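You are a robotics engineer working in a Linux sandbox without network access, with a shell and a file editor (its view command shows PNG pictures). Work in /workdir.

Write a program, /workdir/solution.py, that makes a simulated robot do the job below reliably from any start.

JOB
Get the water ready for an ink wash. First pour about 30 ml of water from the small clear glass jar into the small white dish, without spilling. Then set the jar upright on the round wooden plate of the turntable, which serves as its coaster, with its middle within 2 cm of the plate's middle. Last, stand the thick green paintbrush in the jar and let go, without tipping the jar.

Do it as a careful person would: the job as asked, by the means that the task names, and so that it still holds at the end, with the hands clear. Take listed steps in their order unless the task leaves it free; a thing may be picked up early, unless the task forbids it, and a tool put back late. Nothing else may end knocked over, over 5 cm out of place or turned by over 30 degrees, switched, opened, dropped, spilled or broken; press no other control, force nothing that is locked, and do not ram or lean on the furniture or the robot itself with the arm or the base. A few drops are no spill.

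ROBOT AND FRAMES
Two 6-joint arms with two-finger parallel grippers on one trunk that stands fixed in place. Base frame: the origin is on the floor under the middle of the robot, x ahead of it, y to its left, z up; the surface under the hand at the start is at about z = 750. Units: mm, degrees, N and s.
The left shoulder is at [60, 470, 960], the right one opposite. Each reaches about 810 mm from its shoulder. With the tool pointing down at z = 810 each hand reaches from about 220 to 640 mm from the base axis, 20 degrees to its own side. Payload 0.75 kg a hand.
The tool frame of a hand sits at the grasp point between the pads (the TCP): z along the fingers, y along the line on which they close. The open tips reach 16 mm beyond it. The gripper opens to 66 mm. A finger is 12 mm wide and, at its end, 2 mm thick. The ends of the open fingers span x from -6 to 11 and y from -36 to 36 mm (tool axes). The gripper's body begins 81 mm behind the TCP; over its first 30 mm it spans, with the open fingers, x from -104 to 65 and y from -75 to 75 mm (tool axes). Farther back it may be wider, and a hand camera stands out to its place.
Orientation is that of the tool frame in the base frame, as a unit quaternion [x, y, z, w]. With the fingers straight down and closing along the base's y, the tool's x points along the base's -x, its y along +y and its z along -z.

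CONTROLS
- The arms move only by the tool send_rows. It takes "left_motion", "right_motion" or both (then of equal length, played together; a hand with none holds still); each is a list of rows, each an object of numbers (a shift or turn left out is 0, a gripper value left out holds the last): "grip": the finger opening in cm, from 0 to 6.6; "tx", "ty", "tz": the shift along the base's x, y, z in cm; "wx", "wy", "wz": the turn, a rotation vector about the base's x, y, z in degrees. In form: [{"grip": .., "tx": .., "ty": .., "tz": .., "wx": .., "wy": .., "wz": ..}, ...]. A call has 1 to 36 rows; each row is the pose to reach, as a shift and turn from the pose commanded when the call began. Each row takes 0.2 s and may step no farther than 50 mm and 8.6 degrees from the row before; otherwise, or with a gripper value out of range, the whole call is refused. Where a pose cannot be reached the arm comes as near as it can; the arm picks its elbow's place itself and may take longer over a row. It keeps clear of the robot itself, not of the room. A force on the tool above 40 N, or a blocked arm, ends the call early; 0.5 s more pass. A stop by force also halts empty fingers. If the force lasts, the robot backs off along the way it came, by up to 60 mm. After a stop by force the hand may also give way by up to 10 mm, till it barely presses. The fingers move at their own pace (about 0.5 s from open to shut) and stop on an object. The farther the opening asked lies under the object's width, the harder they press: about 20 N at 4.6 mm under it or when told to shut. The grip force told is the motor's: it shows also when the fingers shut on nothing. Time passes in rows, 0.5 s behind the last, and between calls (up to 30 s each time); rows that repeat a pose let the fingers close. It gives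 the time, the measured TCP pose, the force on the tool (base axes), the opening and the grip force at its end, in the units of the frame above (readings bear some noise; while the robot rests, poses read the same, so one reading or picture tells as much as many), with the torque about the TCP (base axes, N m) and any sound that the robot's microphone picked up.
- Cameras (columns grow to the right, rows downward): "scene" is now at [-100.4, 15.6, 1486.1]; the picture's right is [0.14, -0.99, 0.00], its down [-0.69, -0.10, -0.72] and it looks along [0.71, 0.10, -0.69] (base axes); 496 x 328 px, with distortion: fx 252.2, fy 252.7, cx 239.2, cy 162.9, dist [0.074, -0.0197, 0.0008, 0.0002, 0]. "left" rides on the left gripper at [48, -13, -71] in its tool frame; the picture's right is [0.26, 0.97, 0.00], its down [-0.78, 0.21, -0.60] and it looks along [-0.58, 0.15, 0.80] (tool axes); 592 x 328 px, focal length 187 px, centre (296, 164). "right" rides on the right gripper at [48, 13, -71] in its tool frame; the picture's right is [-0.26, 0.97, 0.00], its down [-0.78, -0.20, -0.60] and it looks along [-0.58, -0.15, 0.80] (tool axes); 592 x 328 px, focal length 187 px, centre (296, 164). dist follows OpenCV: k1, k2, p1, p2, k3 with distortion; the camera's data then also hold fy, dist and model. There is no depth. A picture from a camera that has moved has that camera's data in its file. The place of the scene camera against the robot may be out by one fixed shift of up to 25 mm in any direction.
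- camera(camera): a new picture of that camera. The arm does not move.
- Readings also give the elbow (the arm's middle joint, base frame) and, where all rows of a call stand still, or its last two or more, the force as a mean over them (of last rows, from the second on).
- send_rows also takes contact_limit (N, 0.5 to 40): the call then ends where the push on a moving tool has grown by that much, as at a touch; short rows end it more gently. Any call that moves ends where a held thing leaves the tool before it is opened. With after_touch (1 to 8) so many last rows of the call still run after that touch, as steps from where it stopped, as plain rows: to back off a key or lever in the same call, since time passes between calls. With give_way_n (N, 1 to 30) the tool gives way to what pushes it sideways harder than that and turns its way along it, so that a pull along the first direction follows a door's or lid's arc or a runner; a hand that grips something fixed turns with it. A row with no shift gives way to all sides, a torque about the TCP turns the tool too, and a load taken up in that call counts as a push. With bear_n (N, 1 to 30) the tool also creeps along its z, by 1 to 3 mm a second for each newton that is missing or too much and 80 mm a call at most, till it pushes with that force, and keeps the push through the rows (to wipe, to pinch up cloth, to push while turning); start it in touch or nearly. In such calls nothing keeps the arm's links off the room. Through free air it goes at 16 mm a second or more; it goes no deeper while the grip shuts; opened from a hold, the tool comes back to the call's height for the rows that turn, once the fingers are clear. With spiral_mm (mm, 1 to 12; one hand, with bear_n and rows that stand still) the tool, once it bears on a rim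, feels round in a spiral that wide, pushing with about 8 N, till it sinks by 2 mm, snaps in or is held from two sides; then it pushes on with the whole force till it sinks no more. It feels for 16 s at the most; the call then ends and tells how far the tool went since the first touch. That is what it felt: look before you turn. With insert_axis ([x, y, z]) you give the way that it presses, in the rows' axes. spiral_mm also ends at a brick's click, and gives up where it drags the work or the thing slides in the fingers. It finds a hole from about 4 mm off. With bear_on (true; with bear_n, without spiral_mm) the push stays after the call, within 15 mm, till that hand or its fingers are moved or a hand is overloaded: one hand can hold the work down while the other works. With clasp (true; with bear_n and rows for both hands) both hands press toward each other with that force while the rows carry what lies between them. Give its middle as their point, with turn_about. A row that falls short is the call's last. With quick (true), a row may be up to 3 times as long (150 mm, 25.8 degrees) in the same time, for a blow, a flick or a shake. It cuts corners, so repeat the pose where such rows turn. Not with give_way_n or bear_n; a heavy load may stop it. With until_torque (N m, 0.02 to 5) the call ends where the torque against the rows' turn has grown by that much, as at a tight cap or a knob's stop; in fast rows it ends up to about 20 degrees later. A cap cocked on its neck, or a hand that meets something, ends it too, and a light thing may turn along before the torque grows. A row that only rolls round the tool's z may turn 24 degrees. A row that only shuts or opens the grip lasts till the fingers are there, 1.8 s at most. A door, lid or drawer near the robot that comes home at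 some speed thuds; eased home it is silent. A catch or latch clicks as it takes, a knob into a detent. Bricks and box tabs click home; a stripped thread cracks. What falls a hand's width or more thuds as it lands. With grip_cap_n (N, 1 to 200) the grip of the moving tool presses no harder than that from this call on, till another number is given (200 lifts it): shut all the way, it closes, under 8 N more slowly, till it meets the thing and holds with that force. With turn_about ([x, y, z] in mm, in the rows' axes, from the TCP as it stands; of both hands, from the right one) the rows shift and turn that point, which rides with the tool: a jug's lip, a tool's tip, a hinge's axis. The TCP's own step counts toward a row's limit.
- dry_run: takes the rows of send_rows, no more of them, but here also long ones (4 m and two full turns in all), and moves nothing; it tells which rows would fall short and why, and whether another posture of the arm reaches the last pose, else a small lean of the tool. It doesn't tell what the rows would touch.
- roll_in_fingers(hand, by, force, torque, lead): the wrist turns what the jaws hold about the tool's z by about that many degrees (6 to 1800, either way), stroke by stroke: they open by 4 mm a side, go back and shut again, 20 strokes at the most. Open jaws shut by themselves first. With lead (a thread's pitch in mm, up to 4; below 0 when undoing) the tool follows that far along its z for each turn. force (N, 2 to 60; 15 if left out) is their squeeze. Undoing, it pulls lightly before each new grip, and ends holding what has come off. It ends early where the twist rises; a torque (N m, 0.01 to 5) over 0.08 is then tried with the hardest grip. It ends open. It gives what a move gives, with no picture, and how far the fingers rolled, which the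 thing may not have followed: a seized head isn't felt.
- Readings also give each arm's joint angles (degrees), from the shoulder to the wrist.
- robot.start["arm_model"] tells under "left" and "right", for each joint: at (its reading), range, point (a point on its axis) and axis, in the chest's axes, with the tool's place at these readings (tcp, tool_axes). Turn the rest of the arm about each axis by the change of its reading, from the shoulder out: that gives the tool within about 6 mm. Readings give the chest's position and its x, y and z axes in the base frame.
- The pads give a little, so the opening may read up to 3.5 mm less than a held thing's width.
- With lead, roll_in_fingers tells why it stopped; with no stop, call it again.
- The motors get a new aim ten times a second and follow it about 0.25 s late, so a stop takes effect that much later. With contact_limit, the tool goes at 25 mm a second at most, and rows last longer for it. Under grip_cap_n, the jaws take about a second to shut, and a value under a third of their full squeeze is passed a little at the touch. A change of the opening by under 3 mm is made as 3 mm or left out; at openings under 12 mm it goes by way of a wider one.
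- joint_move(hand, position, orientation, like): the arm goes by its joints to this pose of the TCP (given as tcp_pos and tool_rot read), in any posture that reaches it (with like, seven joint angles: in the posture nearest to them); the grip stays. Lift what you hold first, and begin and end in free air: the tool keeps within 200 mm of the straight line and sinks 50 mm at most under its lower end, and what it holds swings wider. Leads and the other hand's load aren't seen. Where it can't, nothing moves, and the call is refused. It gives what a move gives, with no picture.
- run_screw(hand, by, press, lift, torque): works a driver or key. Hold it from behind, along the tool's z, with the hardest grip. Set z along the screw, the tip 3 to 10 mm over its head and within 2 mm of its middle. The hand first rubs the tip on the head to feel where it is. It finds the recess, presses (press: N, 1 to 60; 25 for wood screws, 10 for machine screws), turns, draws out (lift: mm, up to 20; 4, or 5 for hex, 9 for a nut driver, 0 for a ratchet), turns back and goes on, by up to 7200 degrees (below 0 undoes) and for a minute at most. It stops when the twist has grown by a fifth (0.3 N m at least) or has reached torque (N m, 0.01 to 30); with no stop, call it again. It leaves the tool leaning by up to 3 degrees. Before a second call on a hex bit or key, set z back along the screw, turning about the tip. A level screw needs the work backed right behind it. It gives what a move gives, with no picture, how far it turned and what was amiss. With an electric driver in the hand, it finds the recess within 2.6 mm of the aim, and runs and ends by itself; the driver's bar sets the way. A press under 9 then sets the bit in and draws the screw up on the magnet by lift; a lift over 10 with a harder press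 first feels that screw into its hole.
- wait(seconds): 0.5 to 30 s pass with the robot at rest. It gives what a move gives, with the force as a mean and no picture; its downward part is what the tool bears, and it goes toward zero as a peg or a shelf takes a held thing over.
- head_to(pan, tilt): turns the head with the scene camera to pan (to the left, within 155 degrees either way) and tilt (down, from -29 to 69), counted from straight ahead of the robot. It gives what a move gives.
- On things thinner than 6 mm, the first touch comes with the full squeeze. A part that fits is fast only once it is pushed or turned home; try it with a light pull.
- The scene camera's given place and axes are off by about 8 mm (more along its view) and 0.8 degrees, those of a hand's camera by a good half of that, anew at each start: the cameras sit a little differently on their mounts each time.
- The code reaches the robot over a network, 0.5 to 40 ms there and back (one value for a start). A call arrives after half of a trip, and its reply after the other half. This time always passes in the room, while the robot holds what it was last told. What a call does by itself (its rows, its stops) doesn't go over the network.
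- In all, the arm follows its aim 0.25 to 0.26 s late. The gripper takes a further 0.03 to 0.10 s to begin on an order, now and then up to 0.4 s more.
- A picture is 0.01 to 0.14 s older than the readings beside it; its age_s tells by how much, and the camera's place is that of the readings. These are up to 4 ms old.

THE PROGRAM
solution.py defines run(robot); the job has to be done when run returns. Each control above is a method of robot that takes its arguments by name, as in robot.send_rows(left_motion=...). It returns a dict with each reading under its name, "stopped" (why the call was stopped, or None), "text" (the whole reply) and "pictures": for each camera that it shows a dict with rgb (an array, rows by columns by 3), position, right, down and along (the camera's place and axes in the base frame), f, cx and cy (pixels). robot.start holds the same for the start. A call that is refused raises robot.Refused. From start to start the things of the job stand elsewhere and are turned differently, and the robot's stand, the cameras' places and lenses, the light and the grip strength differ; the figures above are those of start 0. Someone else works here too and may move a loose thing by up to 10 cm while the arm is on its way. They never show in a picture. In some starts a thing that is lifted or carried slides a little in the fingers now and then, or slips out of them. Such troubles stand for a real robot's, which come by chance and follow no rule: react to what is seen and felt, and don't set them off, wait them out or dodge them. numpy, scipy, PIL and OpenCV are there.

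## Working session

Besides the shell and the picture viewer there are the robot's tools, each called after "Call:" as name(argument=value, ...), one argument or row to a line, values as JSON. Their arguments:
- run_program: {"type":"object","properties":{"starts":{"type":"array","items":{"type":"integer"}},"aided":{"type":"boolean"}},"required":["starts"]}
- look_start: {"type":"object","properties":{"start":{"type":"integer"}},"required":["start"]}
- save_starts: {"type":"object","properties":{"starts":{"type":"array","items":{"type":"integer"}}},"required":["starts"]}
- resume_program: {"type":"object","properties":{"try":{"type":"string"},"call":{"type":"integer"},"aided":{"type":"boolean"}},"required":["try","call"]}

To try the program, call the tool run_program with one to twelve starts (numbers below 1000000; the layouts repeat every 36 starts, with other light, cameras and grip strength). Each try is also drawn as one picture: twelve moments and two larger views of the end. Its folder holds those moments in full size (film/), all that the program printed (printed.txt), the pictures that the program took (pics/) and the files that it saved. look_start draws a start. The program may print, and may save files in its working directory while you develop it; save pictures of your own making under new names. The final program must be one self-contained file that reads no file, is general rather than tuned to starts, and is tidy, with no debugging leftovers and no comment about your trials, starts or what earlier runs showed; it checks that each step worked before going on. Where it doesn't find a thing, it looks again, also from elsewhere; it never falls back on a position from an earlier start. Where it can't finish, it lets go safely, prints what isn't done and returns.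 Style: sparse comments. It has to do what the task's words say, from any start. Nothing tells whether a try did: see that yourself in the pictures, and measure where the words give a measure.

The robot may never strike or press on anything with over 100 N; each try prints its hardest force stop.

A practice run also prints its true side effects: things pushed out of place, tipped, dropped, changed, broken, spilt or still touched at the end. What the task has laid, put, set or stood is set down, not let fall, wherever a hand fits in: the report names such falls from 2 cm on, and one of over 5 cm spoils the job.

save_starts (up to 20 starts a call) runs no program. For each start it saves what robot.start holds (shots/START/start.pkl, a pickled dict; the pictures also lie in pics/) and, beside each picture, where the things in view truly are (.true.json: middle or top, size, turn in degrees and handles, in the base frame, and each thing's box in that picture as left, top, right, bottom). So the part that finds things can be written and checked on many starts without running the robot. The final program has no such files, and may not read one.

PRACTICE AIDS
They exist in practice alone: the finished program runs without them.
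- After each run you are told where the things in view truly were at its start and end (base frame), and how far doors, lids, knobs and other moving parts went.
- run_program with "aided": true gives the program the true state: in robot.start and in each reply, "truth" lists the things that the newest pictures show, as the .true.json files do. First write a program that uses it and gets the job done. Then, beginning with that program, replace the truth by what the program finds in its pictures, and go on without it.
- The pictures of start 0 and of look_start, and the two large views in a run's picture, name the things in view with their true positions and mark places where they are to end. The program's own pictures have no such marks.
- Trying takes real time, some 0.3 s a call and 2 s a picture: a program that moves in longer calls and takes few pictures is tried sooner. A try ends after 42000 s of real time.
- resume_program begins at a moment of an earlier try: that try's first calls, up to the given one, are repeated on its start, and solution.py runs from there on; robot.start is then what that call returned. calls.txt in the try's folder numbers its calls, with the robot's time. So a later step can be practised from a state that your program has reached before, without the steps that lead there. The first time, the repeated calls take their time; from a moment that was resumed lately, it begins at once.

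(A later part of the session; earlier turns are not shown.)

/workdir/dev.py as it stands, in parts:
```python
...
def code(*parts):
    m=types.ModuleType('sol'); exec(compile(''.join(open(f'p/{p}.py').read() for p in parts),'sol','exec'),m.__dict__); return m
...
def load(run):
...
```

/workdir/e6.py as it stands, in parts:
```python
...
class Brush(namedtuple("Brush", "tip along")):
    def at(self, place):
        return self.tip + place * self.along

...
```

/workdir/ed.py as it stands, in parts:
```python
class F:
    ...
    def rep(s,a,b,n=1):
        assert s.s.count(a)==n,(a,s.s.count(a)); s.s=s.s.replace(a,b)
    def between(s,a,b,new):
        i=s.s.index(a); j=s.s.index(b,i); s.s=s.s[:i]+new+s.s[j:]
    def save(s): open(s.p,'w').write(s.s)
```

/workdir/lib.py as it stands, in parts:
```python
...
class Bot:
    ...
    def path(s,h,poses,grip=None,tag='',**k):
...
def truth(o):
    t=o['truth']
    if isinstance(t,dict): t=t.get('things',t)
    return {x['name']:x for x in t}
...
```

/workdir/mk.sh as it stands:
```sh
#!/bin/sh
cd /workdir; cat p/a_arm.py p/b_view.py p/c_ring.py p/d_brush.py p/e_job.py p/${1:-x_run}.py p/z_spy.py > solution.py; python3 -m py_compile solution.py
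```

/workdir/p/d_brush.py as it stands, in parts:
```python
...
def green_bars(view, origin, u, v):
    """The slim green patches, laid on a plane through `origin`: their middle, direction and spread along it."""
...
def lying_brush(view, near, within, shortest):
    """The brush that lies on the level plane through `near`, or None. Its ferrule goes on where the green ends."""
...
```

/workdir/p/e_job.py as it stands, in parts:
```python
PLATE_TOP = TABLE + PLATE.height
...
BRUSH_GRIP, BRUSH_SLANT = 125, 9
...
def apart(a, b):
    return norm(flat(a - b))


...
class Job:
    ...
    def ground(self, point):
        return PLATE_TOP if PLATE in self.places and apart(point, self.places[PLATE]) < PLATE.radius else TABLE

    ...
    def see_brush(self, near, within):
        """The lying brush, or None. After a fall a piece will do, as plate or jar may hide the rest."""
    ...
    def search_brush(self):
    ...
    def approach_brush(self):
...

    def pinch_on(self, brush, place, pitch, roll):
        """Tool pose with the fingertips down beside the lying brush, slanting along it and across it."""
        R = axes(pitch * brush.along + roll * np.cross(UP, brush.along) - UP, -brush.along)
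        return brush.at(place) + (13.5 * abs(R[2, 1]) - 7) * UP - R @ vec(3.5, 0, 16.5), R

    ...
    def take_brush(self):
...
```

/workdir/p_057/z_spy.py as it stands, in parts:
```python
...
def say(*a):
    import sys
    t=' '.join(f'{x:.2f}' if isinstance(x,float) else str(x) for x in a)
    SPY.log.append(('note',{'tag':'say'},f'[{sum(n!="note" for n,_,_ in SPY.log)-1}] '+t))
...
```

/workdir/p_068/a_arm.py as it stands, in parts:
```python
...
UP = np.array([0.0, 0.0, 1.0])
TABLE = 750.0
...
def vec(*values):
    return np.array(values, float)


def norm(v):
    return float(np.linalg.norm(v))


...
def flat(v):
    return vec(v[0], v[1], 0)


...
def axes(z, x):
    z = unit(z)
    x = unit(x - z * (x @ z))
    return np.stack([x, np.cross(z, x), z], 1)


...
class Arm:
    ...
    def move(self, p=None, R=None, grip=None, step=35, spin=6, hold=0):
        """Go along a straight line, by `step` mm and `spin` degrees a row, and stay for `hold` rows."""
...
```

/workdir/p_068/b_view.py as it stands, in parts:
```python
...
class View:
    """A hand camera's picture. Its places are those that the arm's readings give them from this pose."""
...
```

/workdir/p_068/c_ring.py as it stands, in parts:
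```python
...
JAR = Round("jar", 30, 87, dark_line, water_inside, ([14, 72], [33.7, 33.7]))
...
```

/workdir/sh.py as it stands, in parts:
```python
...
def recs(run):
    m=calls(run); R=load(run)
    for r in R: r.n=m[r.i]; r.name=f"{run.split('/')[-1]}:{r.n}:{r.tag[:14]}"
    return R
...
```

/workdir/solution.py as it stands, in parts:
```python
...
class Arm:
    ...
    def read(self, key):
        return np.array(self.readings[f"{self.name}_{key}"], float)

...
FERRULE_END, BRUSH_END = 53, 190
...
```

```bash
cd /workdir && cat t103.py && cat p/x_drop.py && cat p/x_run.py && ls runs | tail -20 && diff p_068/e_job.py p/e_job.py | head -5; sed -n 336,530p p/e_job.py
```

```text
from sh import *
S=code('a_arm','b_view','c_ring','d_brush','e_job')
S.say=lambda *a:None; S.SPY=types.SimpleNamespace(truth={})
V=S.View
for spec in sys.argv[1:]:
    run,a,b=spec.split(':')
    for r in recs(runs(run)[0]):
        if int(a)<=r.n<=int(b) and r.tag.startswith('see_brush'):
            S.View=V; v=view(S,r); S.View=lambda arm:v
            job=S.Job(types.SimpleNamespace(start=r.start)); pl=r.T['turntable']['top']; j=r.T['water jar']['centre']
            job.places={S.PLATE:S.vec(*pl[:2],794),S.JAR:S.vec(*j[:2],881)}; job.brush_lifted=True
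            x=job.see_brush(S.vec(pl[0]+30,pl[1]-80,757),280); t=r.T['ink brush']
            print(r.name[:22],x and (x.at(x.shaft[0]).round(),x.at(x.shaft[1]).round(),x.shaft==S.SHAFT),t['centre'],t['yaw'])


def run(robot):
    job = Job(robot); job.done.add(POURING); arm = job.right
    job.search(job.left, PLATE, 300); job.search(job.left, DISH)
    job.attempt(job.place_jar, 5); job.done.add(PLACING)
    rng = np.random.default_rng(int(abs(robot.start['left_tcp_pos'][0]) * 10))
    def tell(tag):
        robot.camera(camera='scene'); T = SPY.truth; b = T['ink brush']; pl = vec(*T['turntable']['top'])
        print(tag, SPY.n, 'brush', (vec(*b['centre']) - flat(pl)).round(), 'yaw', b['yaw'], 'tilt', b['tilt'], 'tt', pl[:2], T.get('turntable plate', {}).get('now'), 'jar', (vec(*T['water jar']['centre']) - pl)[:2])
        return b
    def drop():
        job.take_brush()
        jar = job.places[JAR]; out = turn(35 * UP) @ arm.outward(jar); u = rng.uniform(0.25, 0.9)
        p, R = arm.pose()
        if R[:, 0] @ out > 0:
            job.go(arm, vec(*p[:2], jar[2] + 40), None, within=10, step=16)
            job.go(arm, arm.pose()[0], leaning(arm.outward(p), 0), within=10)
        # keep the drops on the usual way from the brush's first place to the jar
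        q, S = job.brush_pose(vec(*arm.pose()[0][:2], jar[2] + 35), out)
        job.go(arm, q, S, within=10, step=16, spin=5)
        start = vec(jar[0] + 30, jar[1] - 150, jar[2] + 35)
        job.go(arm, *job.brush_pose(start, out), within=10, step=16, spin=5)
        if u < 0.3:
            p0, R0 = job.brush_pose(start, out); R1 = axes(-UP, vec(-1, 0, 0)); k = rng.uniform(0.2, 0.8)
            job.go(arm, p0 + k * (vec(*start[:2], 790) - p0), turn(k * rotvec(R1 @ R0.T)) @ R0, within=10, step=16, spin=5)
        else:
            job.go(arm, *job.brush_pose(start + (u - 0.3) / 0.7 * 0.8 * (jar + 35 * UP - start), out), within=10, step=16, spin=5)
        arm.move(grip=22, hold=5); job.brush_rest = None; job.park(arm)
        return tell(f'drop u={u:.2f}')
    try:
        for i in range(3):
            b = job.attempt(drop, 4)
            if b['centre'][2] > 830 or b['centre'][2] < 700: break
        job.brush_lifted = True
        job.attempt(job.work, 4)
    except Failed as e:
        print('FAILED', e)
    job.attempt(job.withdraw, 3); tell('end')


def run(robot):
    job = Job(robot)
    try:
        job.attempt(job.work, 24)
    except Failed as trouble:
        print(f"Stopped: {trouble}.")
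        try:
            job.attempt(job.withdraw, 3)
        except Failed:
            print("A hand could not set its load down.")
    for name in (POURING, PLACING, STANDING):
        if name not in job.done:
            print(f"Not done: {name}.")
068_start405
068_start406
068_start603
069_start603
070_start603
071_start603
072_start603
073_start396
074_start0
074_start1
074_start10
074_start18
074_start3
074_start5
075_start0
075_start1
075_start10
075_start2
075_start3
075_start4
35a36,42
> def hand_skin(width):
>     """Points on the right hand's fingers, camera and body, in tool axes."""
>     edges = [np.linspace(finger[:2].mean(0), root, 8)[1:] for finger in fingers(width) for root in finger[2:6]]
>     camera = vec(48, 13, -71) + lattice((vec(9, 0, 7), 2), (vec(0, 13, 0), 2))
            rim = self.rim()
            if apart(rim, spot) < 8:
                continue
            if apart(rim, start) > 8:
                self.watch_jar()
                self.check_grip(most)
            floor = min(self.ground(rim), self.ground(spot)) + JAR.height
            height = max(self.rise_needed(flat(place) + JAR_SKIN, 8) for place in np.linspace(rim, spot, 20))
            room, step = (OVER, 22) if height > floor + 2 else (LOW, 14)
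            height += room
            if not arm.reaches(*self.upright_pose(spot, height), 598):
                raise Lost
            if height > rim[2] + 8:
                self.go(arm, *self.upright_pose(rim, height), within=6, step=step, spin=3)
            self.go(arm, *self.upright_pose(spot, height), within=6, step=step, spin=3)
            say('leg', spot, height - floor, self.rim() - flat(spot) - height * UP) #dbg

    def lift_clear(self):
        """A jar that has slid down onto the plate would turn it, if it were moved sideways there."""
        arm, rim, tilt = self.hold.arm, self.rim(), self.tilt()
        gap = rim[2] - JAR.height * cos(tilt) - 35 * sin(tilt) - PLATE_TOP
        say('gap', gap, tilt) #dbg
        if self.ground(rim) == PLATE_TOP and gap < 4:
            self.go(arm, arm.pose()[0] + (LOW - gap) * UP, None, within=4, step=5)

    def set_down(self, goal):
        arm = self.hold.arm
        for _ in range(2):
            self.lift_clear()
            p, R = self.upright_pose(goal, self.ground(goal) + JAR.height)
            self.hover(arm, p, R)
            if not self.has_slid():
                break
            self.watch_jar()
        self.touch_down(arm, p, 4.5, 5)
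        self.places[JAR] = self.rim()
        say('put', [SPY.truth.get('water jar', {}).get(k) for k in ('centre', 'tilt')]) #dbg
        self.release(arm)

    def put_aside(self):
        """Set the jar down about where it is, but not on the plate's edge."""
        goal = self.rim()
        if apart(goal, self.places[PLATE]) > 85:
            goal = self.roomy(goal)
        self.carry(goal, np.inf)
        self.set_down(goal)

    def landing(self):
        """The spot on the plate that is as near its middle as the hand reaches."""
        arm, plate = self.hold.arm, self.places[PLATE]
        spots = [plate - short * arm.outward(plate) for short in range(0, 69, 2)]
        top = PLATE_TOP + JAR.height + OVER
        return next((spot for spot in spots if arm.reaches(*self.upright_pose(spot, top), 584)), spots[-1])

    def aim_at_plate(self, view):
        plate = PLATE.follow(view, self.places[PLATE], UP, square(2, 12), tilt=0.02)
        say('plate', plate.seen, plate.centre - self.places[PLATE], SPY.truth and self.rim() - plate.centre - vec(*SPY.truth['water jar']['centre']) + SPY.truth['turntable plate']['centre']) #dbg
        if plate.seen > 0.3 and abs(plate.centre[2] - PLATE_TOP) < 10:
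            self.places[PLATE] = vec(*plate.centre[:2], PLATE_TOP)

    def put_on_plate(self):
        self.carry(self.landing(), 6)
        self.aim_at_plate(self.watch_jar())
        if apart(self.rim(), self.places[PLATE]) > 78:
            self.carry(self.landing(), 6)
        self.set_down(self.landing())

    # Pouring

    def by_dish(self, ahead):
        """The point that lies `ahead` of the dish's middle on the jar's way over it."""
        return self.places[DISH] + ahead * np.cross(UP, self.tip_axis) - self.inset * self.tip_axis

    def choose_tip_axis(self):
        """The jar tips about the arm's line to the dish, turned and drawn in till its bottom misses the plate."""
        for yaw in range(0, 29, 2):
            self.tip_axis = turn(-yaw * UP) @ self.left.outward(self.places[DISH])
            self.inset = min(yaw / 2, 9)
            if apart(self.by_dish(-100), self.places[PLATE]) > PLATE.radius + 53:
                break
        say('yaw', yaw, self.pour_stretch()) #dbg

    def pour_stretch(self):
        """About how far from its shoulder the left wrist gets when the jar is tipped."""
        return 0 if POURING in self.done else apart(self.by_dish(130) - 110 * self.tip_axis, self.left.shoulder)

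    def pour_pose(self, tilt, ahead, gap, margin=1):
        """The jar's lip is `ahead` of the dish's middle, and the jar `gap` above what it would touch."""
        p, R, skin = self.jar_pose(self.by_dish(ahead), self.tip_axis, tilt, True)
        return p + UP * (self.rise_needed(skin, margin) + gap), R

    def tilting(self, first, last):
        tilts = np.linspace(first, last, int(abs(last - first) / 2.5) + 2)
        aheads = np.interp(tilts, (0, 28, 48), (-75, -31, AHEAD))
        return [self.pour_pose(tilt, ahead, LOW - tilt / 15, 6) for tilt, ahead in zip(tilts, aheads)]

    def watch_dish(self, reach, least):
        """Measure jar and dish in one picture. At least so much of the dish has to show near its place."""
        view = self.watch_jar()
        sight = DISH.follow(view, self.places[DISH], UP, cube(2, reach // 2), tilt=0.02)
        say('dish', sight.seen, sight.centre - self.places[DISH]) #dbg
        if sight.seen < least:
            raise Lost
        return view, sight

    def aim_at_dish(self):
        """Correct the dish's place. Against white paper it shows faintly; then a new look has to find it unmoved."""
        dish = self.places[DISH]
        view, sight = self.watch_dish(24, 0.15)
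        if sight.seen > 0.35:
            line = sight.centre - view.eye
            self.places[DISH] = view.eye + line * (dish[2] - view.eye[2]) / line[2]
        elif self.faint_dish is None or apart(self.faint_dish, dish) > 20:
            self.faint_dish = dish
            raise Lost
        if self.inset:
            self.aim_at_plate(view)
            self.choose_tip_axis()

    def dip(self, depth, amount):
        """Pour this amount from the jar, whose water stands `depth` below its rim."""
        arm = self.left
        brim, peak = brim_tilt(depth), brim_tilt(depth + amount / ML_PER_MM) + OVERSHOOT
        self.carry(self.by_dish(-105), 1)
        self.aim_at_dish()
        self.check_grip(1)
        upright = self.hold
        try:
            arm.follow(self.tilting(0, 28))
            self.watch_dish(10, 0.12)
            self.check_steady(upright)
            arm.follow(self.tilting(28, brim - 10))
            self.watch_jar()
            self.check_steady(upright)
            SPY.truth and say('  tilt', self.tilt(), SPY.truth['water jar']['tilt'], 'jar-dish error', self.rim() - 43 * arm.pose()[1] @ self.hold.axis - self.places[DISH] + 12.5 * UP - (vec(*SPY.truth['water jar']['centre']) - SPY.truth['mixing dish']['centre']), self.tip_axis * 10) #dbg
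            self.go(arm, *self.pour_pose(brim - 6, AHEAD, GAP), step=4, spin=1.5)
            self.check_steady(upright)
            say('ready', self.tilt(), SPY.truth.get('water jar', {}).get('tilt'), 'brim', brim, 'peak', peak, 'depth', depth, 'amount', amount) #dbg
            self.dips += 1
            tilts = [brim - 2] + [brim + part * (peak - brim) for part in DIP] + [brim - 4]
            if arm.follow([self.pour_pose(tilt, AHEAD, GAP) for tilt in tilts] + self.tilting(brim - 10, 35)):
                self.watch_jar()
        finally:
            if arm.width() > 1.5:
                arm.follow(self.tilting(min(self.tilt(), brim - 10), 0))

    def gauge_dish(self):
        """How much water the dish holds, or None if no water's edge shows in it."""
        for distance in (200, 170, 230):
            water = DISH.gauge(*self.search(self.left, DISH, distance))
            if not self.dips:
                return 0
            say('GAUGE', water.wet, water.depth, DISH.volume(water.depth)) #dbg
            if water.wet > 0.75 and 4 < water.depth < 21:
                return DISH.volume(water.depth)
        return None

    def pour(self):
        arm = self.left
        if PLATE not in self.places or not self.dips:
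            self.search(arm, PLATE, 300)
        while True:
            poured = self.gauge_dish()
            if poured is not None and poured >= ENOUGH:
                break
            if self.dips > 3:
                raise Failed("too little water has gone into the dish")
            self.choose_tip_axis()
            self.search(arm, JAR)
            depths = self.approach_jar(arm)
            if not depths:
                raise Lost
            depth = np.median(depths)
            if not self.dips:
                self.first_depth = depth
            if poured is None:
                poured = (depth - self.first_depth) * ML_PER_MM
                if poured >= ENOUGH:
                    break
            self.take_jar(arm)
            self.dip(depth, WANTED - poured)
            water = DISH.gauge(*self.watch_dish(16, 0))
            say('EARLY', water.seen, water.wet, water.depth, DISH.volume(water.depth)) #dbg
            if water.wet > 0.5 and DISH.volume(water.depth) >= ENOUGH:
                self.put_on_plate()
            else:
                self.put_aside()
        print(f"The dish holds about {poured:.0f} ml.")

    # The jar on the plate

    def jar_offset(self):
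        """How far the jar stands from the plate's middle, as one picture shows them both."""
        arm = self.right
        self.park(self.left)
```

```bash
cd /workdir && python3 t103.py 075_start2:85:100 075_start4:95:110 2>&1 | tail -30; cat sh.py | head -60
```

```text
075_start2:88:see_brus (array([ 504., -114.,  801.]), array([ 491., -166.,  801.]), False) [511.0, -124.0, 801.0] 166.0
075_start2:90:see_brus (array([ 541., -104.,  757.]), array([546., -84., 757.]), False) [511.0, -124.0, 801.0] 166.0
075_start2:92:see_brus (array([511., -92., 801.]), array([ 492., -170.,  801.]), False) [511.0, -124.0, 801.0] 166.0
075_start2:94:see_brus None [511.0, -124.0, 801.0] 166.0
075_start2:96:see_brus None [511.0, -124.0, 801.0] 166.0
075_start2:98:see_brus None [511.0, -124.0, 801.0] 166.0
075_start2:100:see_bru None [511.0, -124.0, 801.0] 166.0
075_start4:95:see_brus None [511.0, -118.0, 801.0] -4.0
075_start4:97:see_brus None [511.0, -118.0, 801.0] -4.0
075_start4:99:see_brus (array([554., -90., 757.]), array([557., -47., 757.]), False) [511.0, -118.0, 801.0] -4.0
075_start4:101:see_bru (array([ 509., -180.,  801.]), array([521., -85., 801.]), False) [511.0, -118.0, 801.0] -4.0
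from dev import *
# sh.py run cols scale callnumbers...
def calls(run):
    L=pickle.load(open(f'{run}/log.pkl','rb')); m={}; n=-1
    for i,(k,_,_) in enumerate(L):
        if k!='note': n+=1
        m[i]=n
    return m
def recs(run):
    m=calls(run); R=load(run)
    for r in R: r.n=m[r.i]; r.name=f"{run.split('/')[-1]}:{r.n}:{r.tag[:14]}"
    return R
if __name__=='__main__':
    run=runs(sys.argv[1])[0]; want=list(map(int,sys.argv[4:]))
    sheet([(r.rgb,r.name) for r in recs(run) if r.n in want],int(sys.argv[2]),float(sys.argv[3]))
```

```bash
cd /workdir && rm -f v/a.png && python3 sh.py 075_start2 2 1.3 88 90 92 && cp v/a.png v/b.png && rm v/a.png && python3 sh.py 075_start4 2 1.3 95 97 99 101 && python3 - <<'E'
from PIL import Image
a=Image.open('/workdir/v/b.png');b=Image.open('/workdir/v/a.png')
c=Image.new('RGB',(max(a.width,b.width),a.height+b.height));c.paste(a,(0,0));c.paste(b,(0,a.height));c.save('/workdir/v/a.png');print(c.size)
E
```

```text
(1540, 1704)
```

View /workdir/v/a.png

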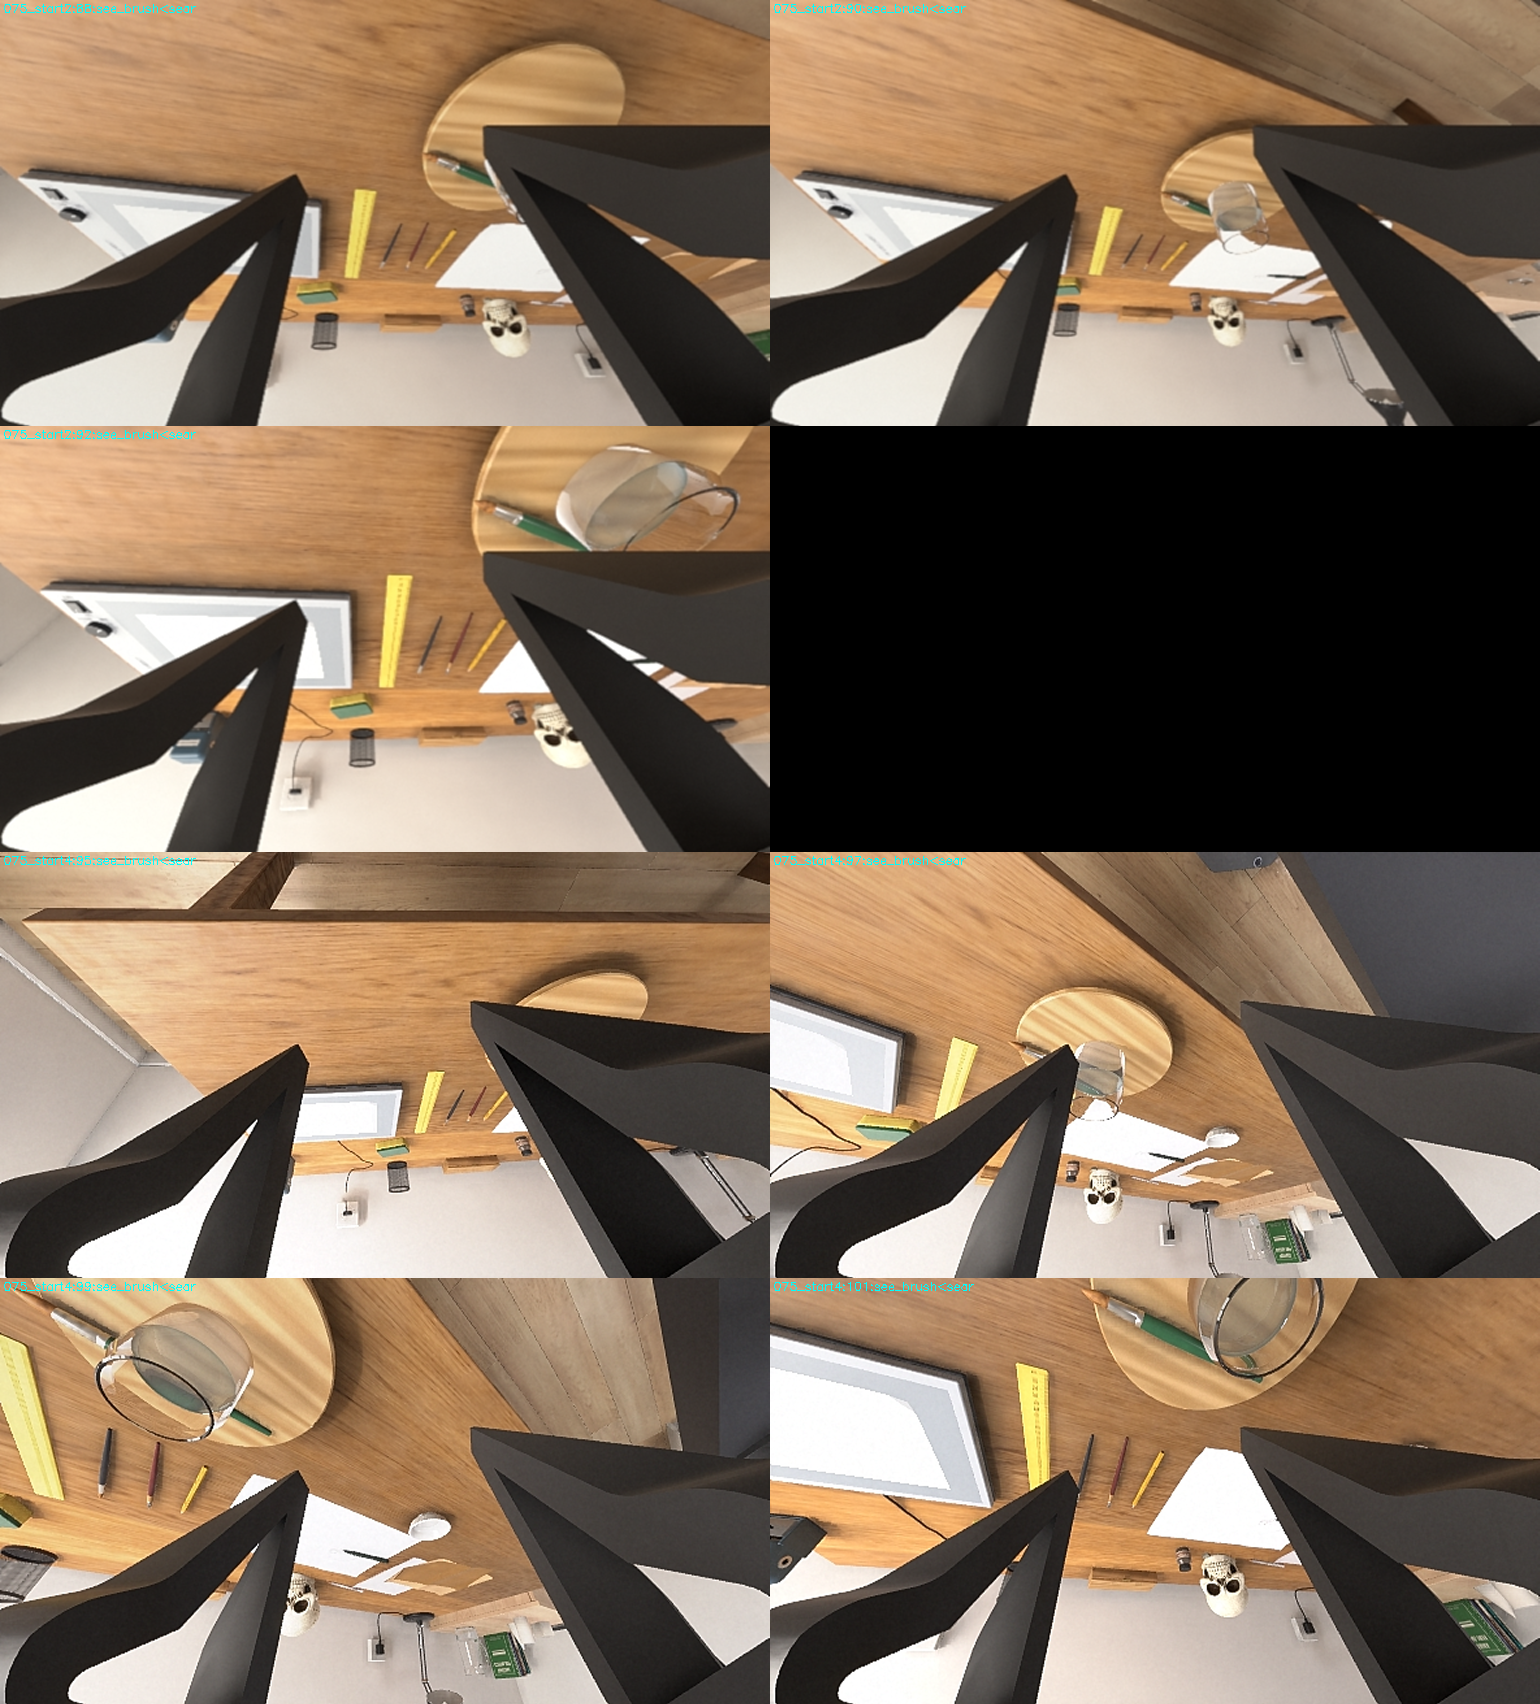

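```bash
cd /workdir && PYTHONPATH=. python3 - <<'E'
from ed import F
f=F('p/e_job.py')
f.between('    def see_brush(self, near, within):','    def search_brush(self):','''    def see_brush(self, near, within):
        """The lying brush, or None. After a fall a piece will do, as plate or jar may hide the rest."""
        view, shortest = View(self.right), 45 if self.brush_lifted else np.inf
        for level in (PLATE_TOP, TABLE):
            brush = lying_brush(view, flat(near) + (level + 7) * UP, within, shortest)
            if not brush:
                continue
            line = brush.at(BRUSH_END / 2) - view.eye
            behind = self.ground(view.eye + line * (PLATE_TOP + 7 - view.eye[2]) / line[2])
            # One that shows only through the jar may be standing in it.
            beside = max(view.beside(brush.at(place), self.places[JAR] - 35 * UP) for place in brush.shaft)
            say('brush', brush.at(95), brush.along * 57.3, np.round(brush.shaft), behind, beside, SPY.truth.get('ink brush', {}).get('centre')) #dbg
            if behind == level and beside > 45:
                return brush
        return None

''')
f.save()
E
sed -n '/def see_brush/,/def approach_brush/p' p/e_job.py; cat ed.py; python3 t103.py 075_start2:85:100 075_start4:95:110; python3 - <<'E'
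import json,glob
f=sorted(glob.glob('/workdir/shots/0/pics/*scene*.true.json'))
print(f)
d=json.load(open(f[0]))
for t in (d if isinstance(d,list) else d.get('things',d)):
    print(t if not isinstance(t,dict) else {k:t[k] for k in t if k in('name','centre','middle','top','size')})
E
```

```text
    def see_brush(self, near, within):
        """The lying brush, or None. After a fall a piece will do, as plate or jar may hide the rest."""
        view, shortest = View(self.right), 45 if self.brush_lifted else np.inf
        for level in (PLATE_TOP, TABLE):
            brush = lying_brush(view, flat(near) + (level + 7) * UP, within, shortest)
            if not brush:
                continue
            line = brush.at(BRUSH_END / 2) - view.eye
            behind = self.ground(view.eye + line * (PLATE_TOP + 7 - view.eye[2]) / line[2])
            # One that shows only through the jar may be standing in it.
            beside = max(view.beside(brush.at(place), self.places[JAR] - 35 * UP) for place in brush.shaft)
            say('brush', brush.at(95), brush.along * 57.3, np.round(brush.shaft), behind, beside, SPY.truth.get('ink brush', {}).get('centre')) #dbg
            if behind == level and beside > 45:
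                return brush
        return None

    def search_brush(self):
        arm, plate = self.right, self.places[PLATE]
        for x, y in ((0, -150), (-100, -150), (80, -180), (0, -270), (-110, -270), (-150, 0), (-60, 160), (110, -20)):
            spot = vec(plate[0] + x, plate[1] + y, TABLE)
            arm.move(*arm.viewpoint(spot, 330), 66)
            brush = self.see_brush(spot, 280)
            if brush:
                return brush
        raise Failed("the brush is not to be seen")

    def approach_brush(self):
class F:
    def __init__(s,p): s.p=p; s.s=open(p).read()
    def rep(s,a,b,n=1):
        assert s.s.count(a)==n,(a,s.s.count(a)); s.s=s.s.replace(a,b)
    def between(s,a,b,new):
        i=s.s.index(a); j=s.s.index(b,i); s.s=s.s[:i]+new+s.s[j:]
    def save(s): open(s.p,'w').write(s.s)
075_start2:88:see_brus (array([ 504., -114.,  801.]), array([ 491., -166.,  801.]), False) [511.0, -124.0, 801.0] 166.0
075_start2:90:see_brus None [511.0, -124.0, 801.0] 166.0
075_start2:92:see_brus (array([511., -92., 801.]), array([ 492., -170.,  801.]), False) [511.0, -124.0, 801.0] 166.0
075_start2:94:see_brus None [511.0, -124.0, 801.0] 166.0
075_start2:96:see_brus None [511.0, -124.0, 801.0] 166.0
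075_start2:98:see_brus None [511.0, -124.0, 801.0] 166.0
075_start2:100:see_bru None [511.0, -124.0, 801.0] 166.0
075_start4:95:see_brus None [511.0, -118.0, 801.0] -4.0
075_start4:97:see_brus None [511.0, -118.0, 801.0] -4.0
075_start4:99:see_brus None [511.0, -118.0, 801.0] -4.0
075_start4:101:see_bru (array([ 509., -180.,  801.]), array([521., -85., 801.]), False) [511.0, -118.0, 801.0] -4.0
['/workdir/shots/0/pics/000_scene.true.json']
{'name': 'water jar', 'centre': [446.0, 110.0, 794.0], 'size': [70.0, 70.0, 88.0]}
{'name': 'mixing dish', 'centre': [560.0, 257.0, 765.0], 'size': [90.0, 88.0, 29.0]}
{'name': 'turntable', 'top': [470.0, -50.0, 795.0], 'size': [156.0, 156.0]}
{'name': 'ink brush', 'centre': [470.0, -200.0, 756.0], 'size': [15.0, 15.0, 190.0]}
{'name': 'turntable plate', 'centre': [470.0, -50.0, 788.0]}
```

```bash
cd /workdir && cat > t104.py <<'E'
from sh import *
import glob,os
S=code('a_arm','b_view','c_ring','d_brush','e_job')
S.say=lambda *a:None; S.SPY=types.SimpleNamespace(truth={})
np=S.np
n=0
for run in sorted(glob.glob('runs/0[4-7]*')):
    if not os.path.exists(run+'/log.pkl'): continue
    if hash(run)%int(sys.argv[1])!=int(sys.argv[2]): pass
    try: R=recs(run)
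    except Exception as e: continue
    for r in R:
        if not r.tag.startswith('see_brush'): continue
        v=view(S,r); n+=1
        near=S.vec(480,-130,757); steps=np.arange(-330,330,1.0)[:,None]
        bars=[(m,a,np.ptp(np.percentile(s,(0.3,99.7)))) for m,a,s in S.green_bars(v,near,steps*S.vec(1,0,0),steps*S.vec(0,1,0))]
        bars=[(m.round()[:2].tolist(),round(l)) for m,a,l in bars if 35<l<165]
        t=r.T.get('ink brush',{}).get('centre') if r.T else None
        odd=[b for b in bars if (t is None and len(bars)>1) or (t is not None and np.hypot(b[0][0]-t[0],b[0][1]-t[1])>110)]
        if odd: print(r.name,odd,t,flush=True)
print(n)
E
timeout 550 python3 t104.py 1 0 | tail -40
```

```text
040_start77:197:see_brush<sear [([601.0, 25.0], 57)] [527.0, -83.0, 880.0]
040_start77:199:see_brush<sear [([555.0, 66.0], 159)] [527.0, -83.0, 880.0]
040_start77:201:see_brush<sear [([563.0, 44.0], 58)] [527.0, -83.0, 880.0]
040_start77:205:see_brush<sear [([619.0, -21.0], 55)] [527.0, -83.0, 880.0]
040_start77:230:see_brush<sear [([687.0, 8.0], 70), ([764.0, 95.0], 148)] [578.0, -97.0, 880.0]
040_start77:238:see_brush<sear [([708.0, -38.0], 67), ([778.0, 11.0], 85)] [578.0, -97.0, 880.0]
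040_start77:240:see_brush<sear [([762.0, -84.0], 111)] [578.0, -97.0, 880.0]
074_start18:158:see_brush<sear [([611.0, 37.0], 36)] [564.0, -66.0, 801.0]
074_start18:160:see_brush<sear [([579.0, 59.0], 47)] [564.0, -66.0, 801.0]
528
```

```bash
cd /workdir && cat says.py; timeout 500 python3 says.py '^end False' $(seq -f '%03g' 41 75) 2>&1 | tail -20; ./mk.sh x_drop; python3 -c "import ast;ast.parse(open('solution.py').read())"
```

```text
from dev import *
import re
pat=sys.argv[1]
for run in runs(*sys.argv[2:]):
    print('==',run)
    for k,o in notes(run):
        if k=='say' and re.search(pat,o): print(o.replace('array','').replace('np.float64','').replace('  ',' ').replace('  ',' '))
== runs/067_start315
== runs/067_start387
== runs/067_start423
== runs/067_start459
== runs/067_start495
== runs/067_start531
== runs/067_start567
== runs/069_start603
== runs/074_start0
== runs/074_start1
== runs/074_start3
== runs/074_start5
== runs/074_start10
== runs/074_start18
== runs/075_start0
== runs/075_start1
== runs/075_start2
== runs/075_start3
== runs/075_start4
== runs/075_start10
```

Call:
run_program(
  starts=[1,2,4,0,18,7],
  aided=true,
)

```text
start 1: the program ran to its end; ended at 188 s after 132 calls; force stops 0; side effects: none; picture: runs/076_start1/film.png
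truly, at the start (base frame, mm): water jar middle [373.0, 127.0, 794.0], turned 153.0 degrees; mixing dish middle [558.0, 302.0, 765.0], turned -18.0 degrees; turntable top [470.0, -100.0, 795.0], turned -90.0 degrees; ink brush middle [470.0, -250.0, 756.0], turned -90.0 degrees; turntable plate middle [470.0, -100.0, 788.0], turned to -0.0 degrees (shut 0.0, open 360.0)
truly, at the end (base frame, mm): water jar middle [473.0, -99.0, 839.0], turned 146.0 degrees; mixing dish middle [558.0, 302.0, 765.0], turned -18.0 degrees; turntable top [470.0, -100.0, 795.0], turned -91.0 degrees; ink brush middle [534.0, -67.0, 801.0], turned -22.0 degrees
truly, parts that move: turntable plate turns from 0 (shut) to 360 (open) degrees: -0 at the start, -1.2 to 0.5 on the way, -0.9 at the end
   TXT 112 ['heard: thud']
drop u=0.70 114 brush [ 64.  33. 801.] yaw -22.0 tilt 92 tt [ 470. -100.] -0.9 jar [3. 1.]
FAILED the brush is not to be seen
end 132 brush [ 64.  33. 801.] yaw -22.0 tilt 92 tt [ 470. -100.] -0.9 jar [3. 1.]

start 2: the program ran to its end; ended at 149 s after 104 calls; force stops 0; side effects: none; picture: runs/076_start2/film.png
truly, at the start (base frame, mm): water jar middle [408.0, 38.0, 794.0], turned 32.0 degrees; mixing dish middle [510.0, 286.0, 765.0], turned -79.0 degrees; turntable top [470.0, -100.0, 795.0], turned -90.0 degrees; ink brush middle [470.0, -250.0, 756.0], turned -90.0 degrees; turntable plate middle [470.0, -100.0, 788.0], turned to -0.0 degrees (shut 0.0, open 360.0)
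truly, at the end (base frame, mm): water jar middle [471.0, -98.0, 839.0], turned 19.0 degrees; mixing dish middle [510.0, 286.0, 765.0], turned -79.0 degrees; turntable top [470.0, -100.0, 795.0], turned -85.0 degrees; ink brush middle [522.0, -115.0, 801.0], turned 160.0 degrees
truly, parts that move: turntable plate turns from 0 (shut) to 360 (open) degrees: -0 at the start, -0 to 4.8 on the way, 4.8 at the end
   TXT 84 ['heard: thud']
drop u=0.41 86 brush [ 52. -15. 801.] yaw 160.0 tilt 92 tt [ 470. -100.] 4.8 jar [1. 2.]
FAILED the brush is not to be seen
end 104 brush [ 52. -15. 801.] yaw 160.0 tilt 92 tt [ 470. -100.] 4.8 jar [1. 2.]

start 4: the program ran to its end; ended at 431 s after 317 calls; force stops 0; side effects: brush green was dropped, not set down; picture: runs/076_start4/film.png
truly, at the start (base frame, mm): water jar middle [360.0, 80.0, 794.0], turned -39.0 degrees; mixing dish middle [578.0, 336.0, 765.0], turned -92.0 degrees; turntable top [470.0, -100.0, 795.0], turned -90.0 degrees; ink brush middle [470.0, -250.0, 756.0], turned -90.0 degrees; turntable plate middle [470.0, -100.0, 788.0], turned to -0.0 degrees (shut 0.0, open 360.0)
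truly, at the end (base frame, mm): water jar middle [467.0, -100.0, 839.0], turned -53.0 degrees; mixing dish middle [578.0, 336.0, 765.0], turned -92.0 degrees; turntable top [470.0, -100.0, 795.0], turned -89.0 degrees; ink brush middle [473.0, -82.0, 880.0], turned -41.0 degrees; turntable plate middle [470.0, -100.0, 788.0], turned to 1.1 degrees (shut 0.0, open 360.0)
truly, parts that move: turntable plate turns from 0 (shut) to 360 (open) degrees: -0 at the start, -4.3 to 2.7 on the way, 1.1 at the end
   TXT 82 ['heard: thud']
drop u=0.45 84 brush [ 32. -38. 801.] yaw 165.0 tilt 92 tt [ 470. -100.] -4.2 jar [-3.  0.]
drop u=0.90 149 brush [ 61. -22. 801.] yaw -27.0 tilt 92 tt [ 470. -100.] 1.3 jar [-3.  0.]
   TXT 223 ['heard: thud']
drop u=0.63 225 brush [170. -52. 756.] yaw -14.0 tilt 92 tt [ 470. -100.] 1.1 jar [-3.  0.]
end 317 brush [  3.  18. 880.] yaw -41.0 tilt 31 tt [ 470. -100.] 1.1 jar [-3.  0.]

start 0: the program ran to its end; ended at 167 s after 113 calls; force stops 0; side effects: brush was pushed out of place; picture: runs/076_start0/film.png
truly, at the start (base frame, mm): water jar middle [446.0, 110.0, 794.0], turned -104.0 degrees; mixing dish middle [560.0, 257.0, 765.0], turned -76.0 degrees; turntable top [470.0, -50.0, 795.0], turned -90.0 degrees; ink brush middle [470.0, -200.0, 756.0], turned -90.0 degrees; turntable plate middle [470.0, -50.0, 788.0], turned to -0.0 degrees (shut 0.0, open 360.0)
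truly, at the end (base frame, mm): water jar middle [463.0, -51.0, 839.0], turned -115.0 degrees; mixing dish middle [560.0, 257.0, 765.0], turned -76.0 degrees; turntable top [470.0, -50.0, 795.0], turned -89.0 degrees; ink brush middle [647.0, -70.0, 756.0], turned 25.0 degrees
truly, parts that move: turntable plate turns from 0 (shut) to 360 (open) degrees: -0 at the start, -0 to 0.6 on the way, 0.6 at the end
   TXT 87 ['heard: thud']
drop u=0.87 89 brush [177. -20. 756.] yaw 25.0 tilt 92 tt [470. -50.] 0.6 jar [-7. -1.]
FAILED the brush lies where the hand cannot take it
end 113 brush [177. -20. 756.] yaw 25.0 tilt 92 tt [470. -50.] 0.6 jar [-7. -1.]

start 18: the program ran to its end; ended at 269 s after 200 calls; force stops 0; side effects: brush green was dropped, not set down; picture: runs/076_start18/film.png
truly, at the start (base frame, mm): water jar middle [519.0, 156.0, 794.0], turned -64.0 degrees; mixing dish middle [534.0, 320.0, 765.0], turned 173.0 degrees; turntable top [520.0, -50.0, 795.0], turned -90.0 degrees; ink brush middle [520.0, -200.0, 756.0], turned -90.0 degrees; turntable plate middle [520.0, -50.0, 788.0], turned to -0.0 degrees (shut 0.0, open 360.0)
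truly, at the end (base frame, mm): water jar middle [516.0, -49.0, 839.0], turned -70.0 degrees; mixing dish middle [534.0, 320.0, 765.0], turned 173.0 degrees; turntable top [520.0, -50.0, 795.0], turned -86.0 degrees; ink brush middle [543.0, -91.0, 801.0], turned 149.0 degrees
truly, parts that move: turntable plate turns from 0 (shut) to 360 (open) degrees: -0 at the start, -5.8 to 4.7 on the way, 3.9 at the end
drop u=0.28 115 brush [ -14. -161.  756.] yaw -77.0 tilt 92 tt [520. -50.] -5.8 jar [-4.  1.]
   TXT 142 ['heard: thud']
drop u=0.48 144 brush [ 47.  -4. 801.] yaw -16.0 tilt 92 tt [520. -50.] -5.7 jar [-4.  1.]
   STOP 180 stopped in row 8 (right hand): the held thing left the tool; the commanded pose is now the measured one
recover 180 ['take_brush', 'shift_brush', 'go']
FAILED the brush is not to be seen
end 200 brush [ 23. -41. 801.] yaw 149.0 tilt 92 tt [520. -50.] 3.9 jar [-4.  1.]

start 7: the program ran to its end; ended at 193 s after 135 calls; force stops 0; side effects: brush green was dropped, not set down; picture: runs/076_start7/film.png
truly, at the start (base frame, mm): water jar middle [518.0, 61.0, 794.0], turned 0.0 degrees; mixing dish middle [576.0, 248.0, 765.0], turned -97.0 degrees; turntable top [520.0, -100.0, 795.0], turned -90.0 degrees; ink brush middle [520.0, -250.0, 756.0], turned -90.0 degrees; turntable plate middle [520.0, -100.0, 788.0], turned to -0.0 degrees (shut 0.0, open 360.0)
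truly, at the end (base frame, mm): water jar middle [526.0, -98.0, 839.0], turned -31.0 degrees; mixing dish middle [576.0, 248.0, 765.0], turned -97.0 degrees; turntable top [520.0, -100.0, 795.0], turned -95.0 degrees; ink brush middle [613.0, -103.0, 801.0], turned 166.0 degrees
truly, parts that move: turntable plate turns from 0 (shut) to 360 (open) degrees: -0 at the start, -4.9 to -0 on the way, -4.9 at the end
   TXT 115 ['heard: thud']
drop u=0.69 117 brush [ 93.  -3. 801.] yaw 166.0 tilt 92 tt [ 520. -100.] -4.9 jar [6. 2.]
FAILED the brush is not to be seen
end 135 brush [ 93.  -3. 801.] yaw 166.0 tilt 92 tt [ 520. -100.] -4.9 jar [6. 2.]
```

```bash
cd /workdir && python3 says.py '^brush' 076 | cut -c1-170; python3 t103.py 076_start1:114:132 076_start2:86:104 076_start7:117:135; rm -f v/a.png; python3 sh.py 076_start2 3 0.9 $(seq 86 104)
```

```text
== runs/076_start0
== runs/076_start1
== runs/076_start2
== runs/076_start4
== runs/076_start7
== runs/076_start18
076_start1:116:see_bru None [534.0, -67.0, 801.0] -22.0
076_start1:118:see_bru None [534.0, -67.0, 801.0] -22.0
076_start1:120:see_bru None [534.0, -67.0, 801.0] -22.0
076_start1:122:see_bru None [534.0, -67.0, 801.0] -22.0
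076_start1:124:see_bru None [534.0, -67.0, 801.0] -22.0
076_start1:126:see_bru None [534.0, -67.0, 801.0] -22.0
076_start1:128:see_bru (array([573., -68., 757.]), array([606.,   6., 757.]), False) [534.0, -67.0, 801.0] -22.0
076_start1:130:see_bru (array([528., -90., 801.]), array([561.,  -8., 801.]), False) [534.0, -67.0, 801.0] -22.0
076_start2:88:see_brus (array([520., -95., 801.]), array([ 501., -158.,  801.]), False) [522.0, -115.0, 801.0] 160.0
076_start2:90:see_brus (array([ 513., -111.,  801.]), array([ 499., -152.,  801.]), False) [522.0, -115.0, 801.0] 160.0
076_start2:92:see_brus (array([ 502., -161.,  801.]), array([ 515., -111.,  801.]), False) [522.0, -115.0, 801.0] 160.0
076_start2:94:see_brus None [522.0, -115.0, 801.0] 160.0
076_start2:96:see_brus None [522.0, -115.0, 801.0] 160.0
076_start2:98:see_brus None [522.0, -115.0, 801.0] 160.0
076_start2:100:see_bru None [522.0, -115.0, 801.0] 160.0
076_start2:102:see_bru (array([ 513., -138.,  801.]), array([541., -45., 801.]), False) [522.0, -115.0, 801.0] 160.0
076_start7:119:see_bru (array([ 584., -150.,  801.]), array([ 597., -103.,  801.]), False) [613.0, -103.0, 801.0] 166.0
076_start7:121:see_bru (array([596., -95., 801.]), array([ 584., -147.,  801.]), False) [613.0, -103.0, 801.0] 166.0
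076_start7:123:see_bru None [613.0, -103.0, 801.0] 166.0
076_start7:125:see_bru None [613.0, -103.0, 801.0] 166.0
076_start7:127:see_bru None [613.0, -103.0, 801.0] 166.0
076_start7:129:see_bru None [613.0, -103.0, 801.0] 166.0
076_start7:131:see_bru None [613.0, -103.0, 801.0] 166.0
076_start7:133:see_bru (array([614., -46., 801.]), array([ 589., -156.,  801.]), False) [613.0, -103.0, 801.0] 166.0
```

View /workdir/v/a.png

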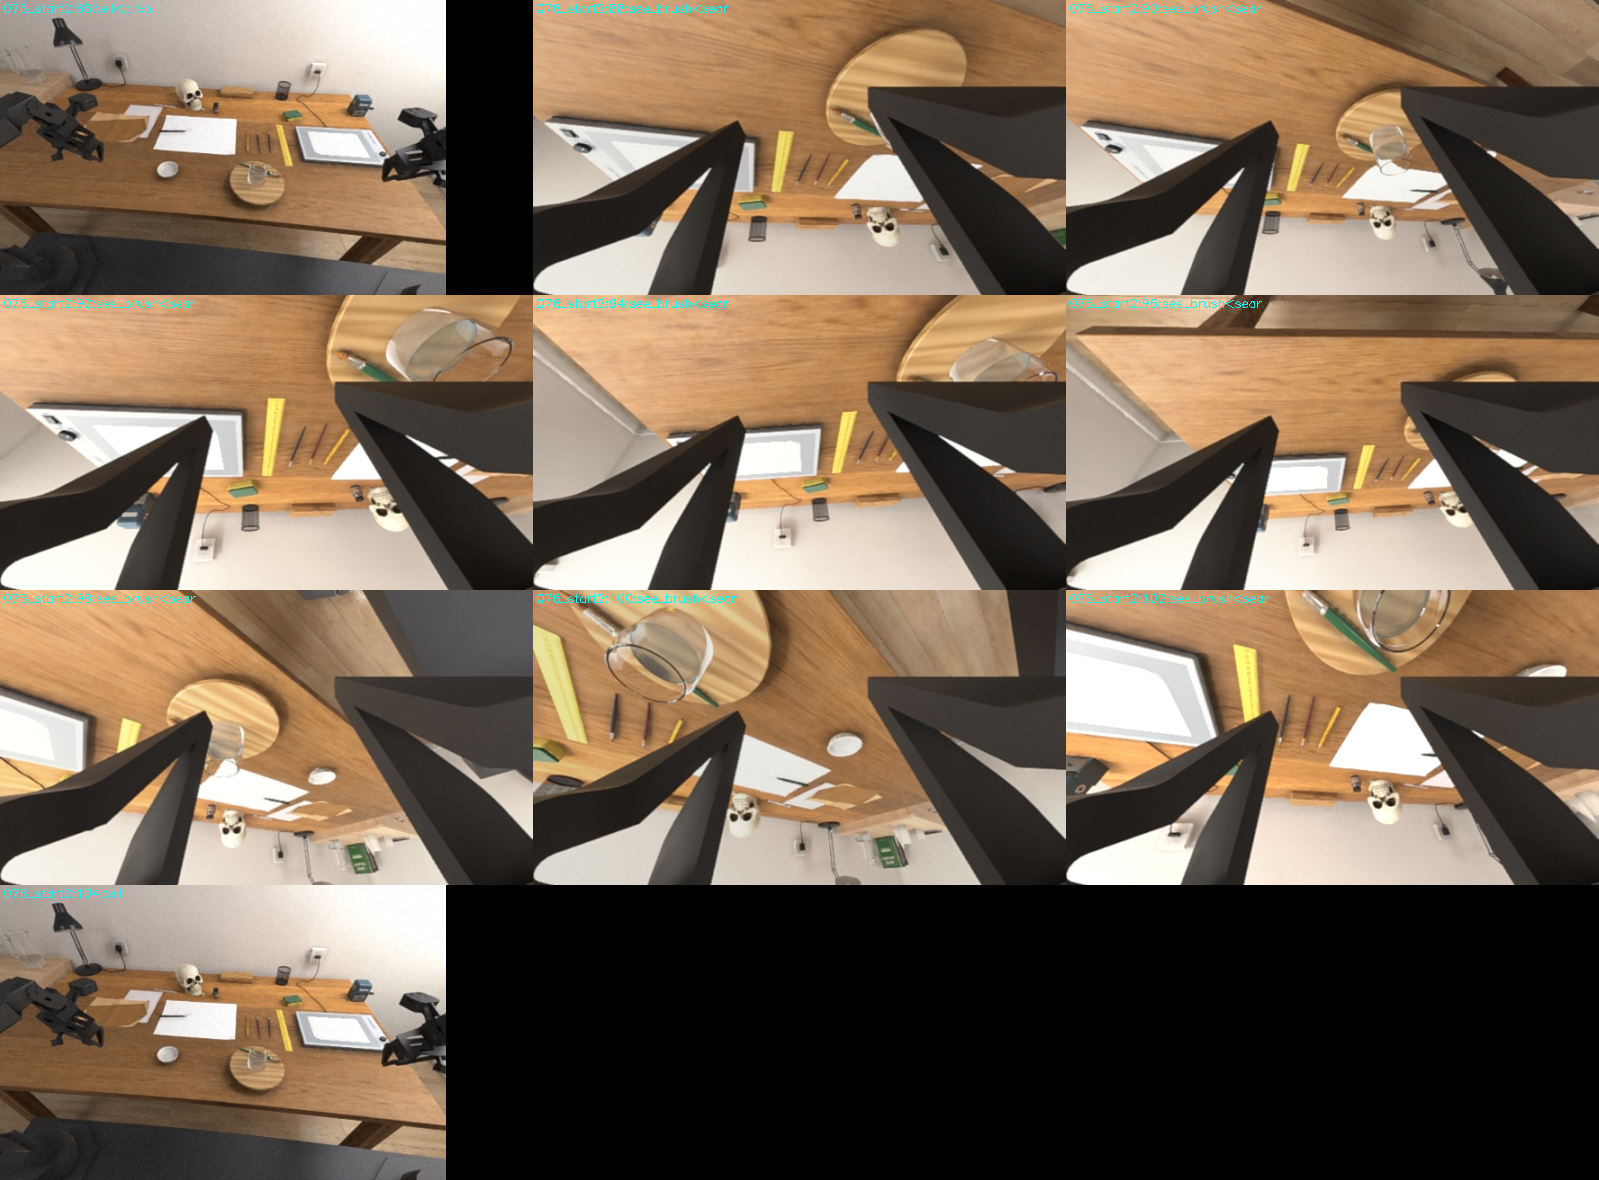

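```bash
cd /workdir && PYTHONPATH=. python3 - <<'E'
from ed import F
f=F('p/x_drop.py')
f.rep("        job.take_brush()\n","        job.take_brush(); job.brush_lifted = True\n")
f.save()
f=F('p/e_job.py')
f.between('    def approach_brush(self):','    def pinch_on(','''    def approach_brush(self):
        arm, jar, brush = self.right, self.places[JAR], self.search_brush()
        for height in (140, 85):
            for _ in range(3):
                before, above = brush.at(BRUSH_GRIP), brush.at(BRUSH_GRIP - 30 - 0.3 * height) + height * UP
                if before[2] > PLATE_TOP or apart(above, jar) < 110:
                    above[2] = jar[2] + 54
                arm.move(above, axes(-UP, -brush.along), 44)
                brush = self.see_brush(before, 200) or brush
                if norm(brush.at(BRUSH_GRIP) - before) < 20:
                    break
        return brush

''')
f.save()
E
./mk.sh x_drop
```

```text
(no output)
```

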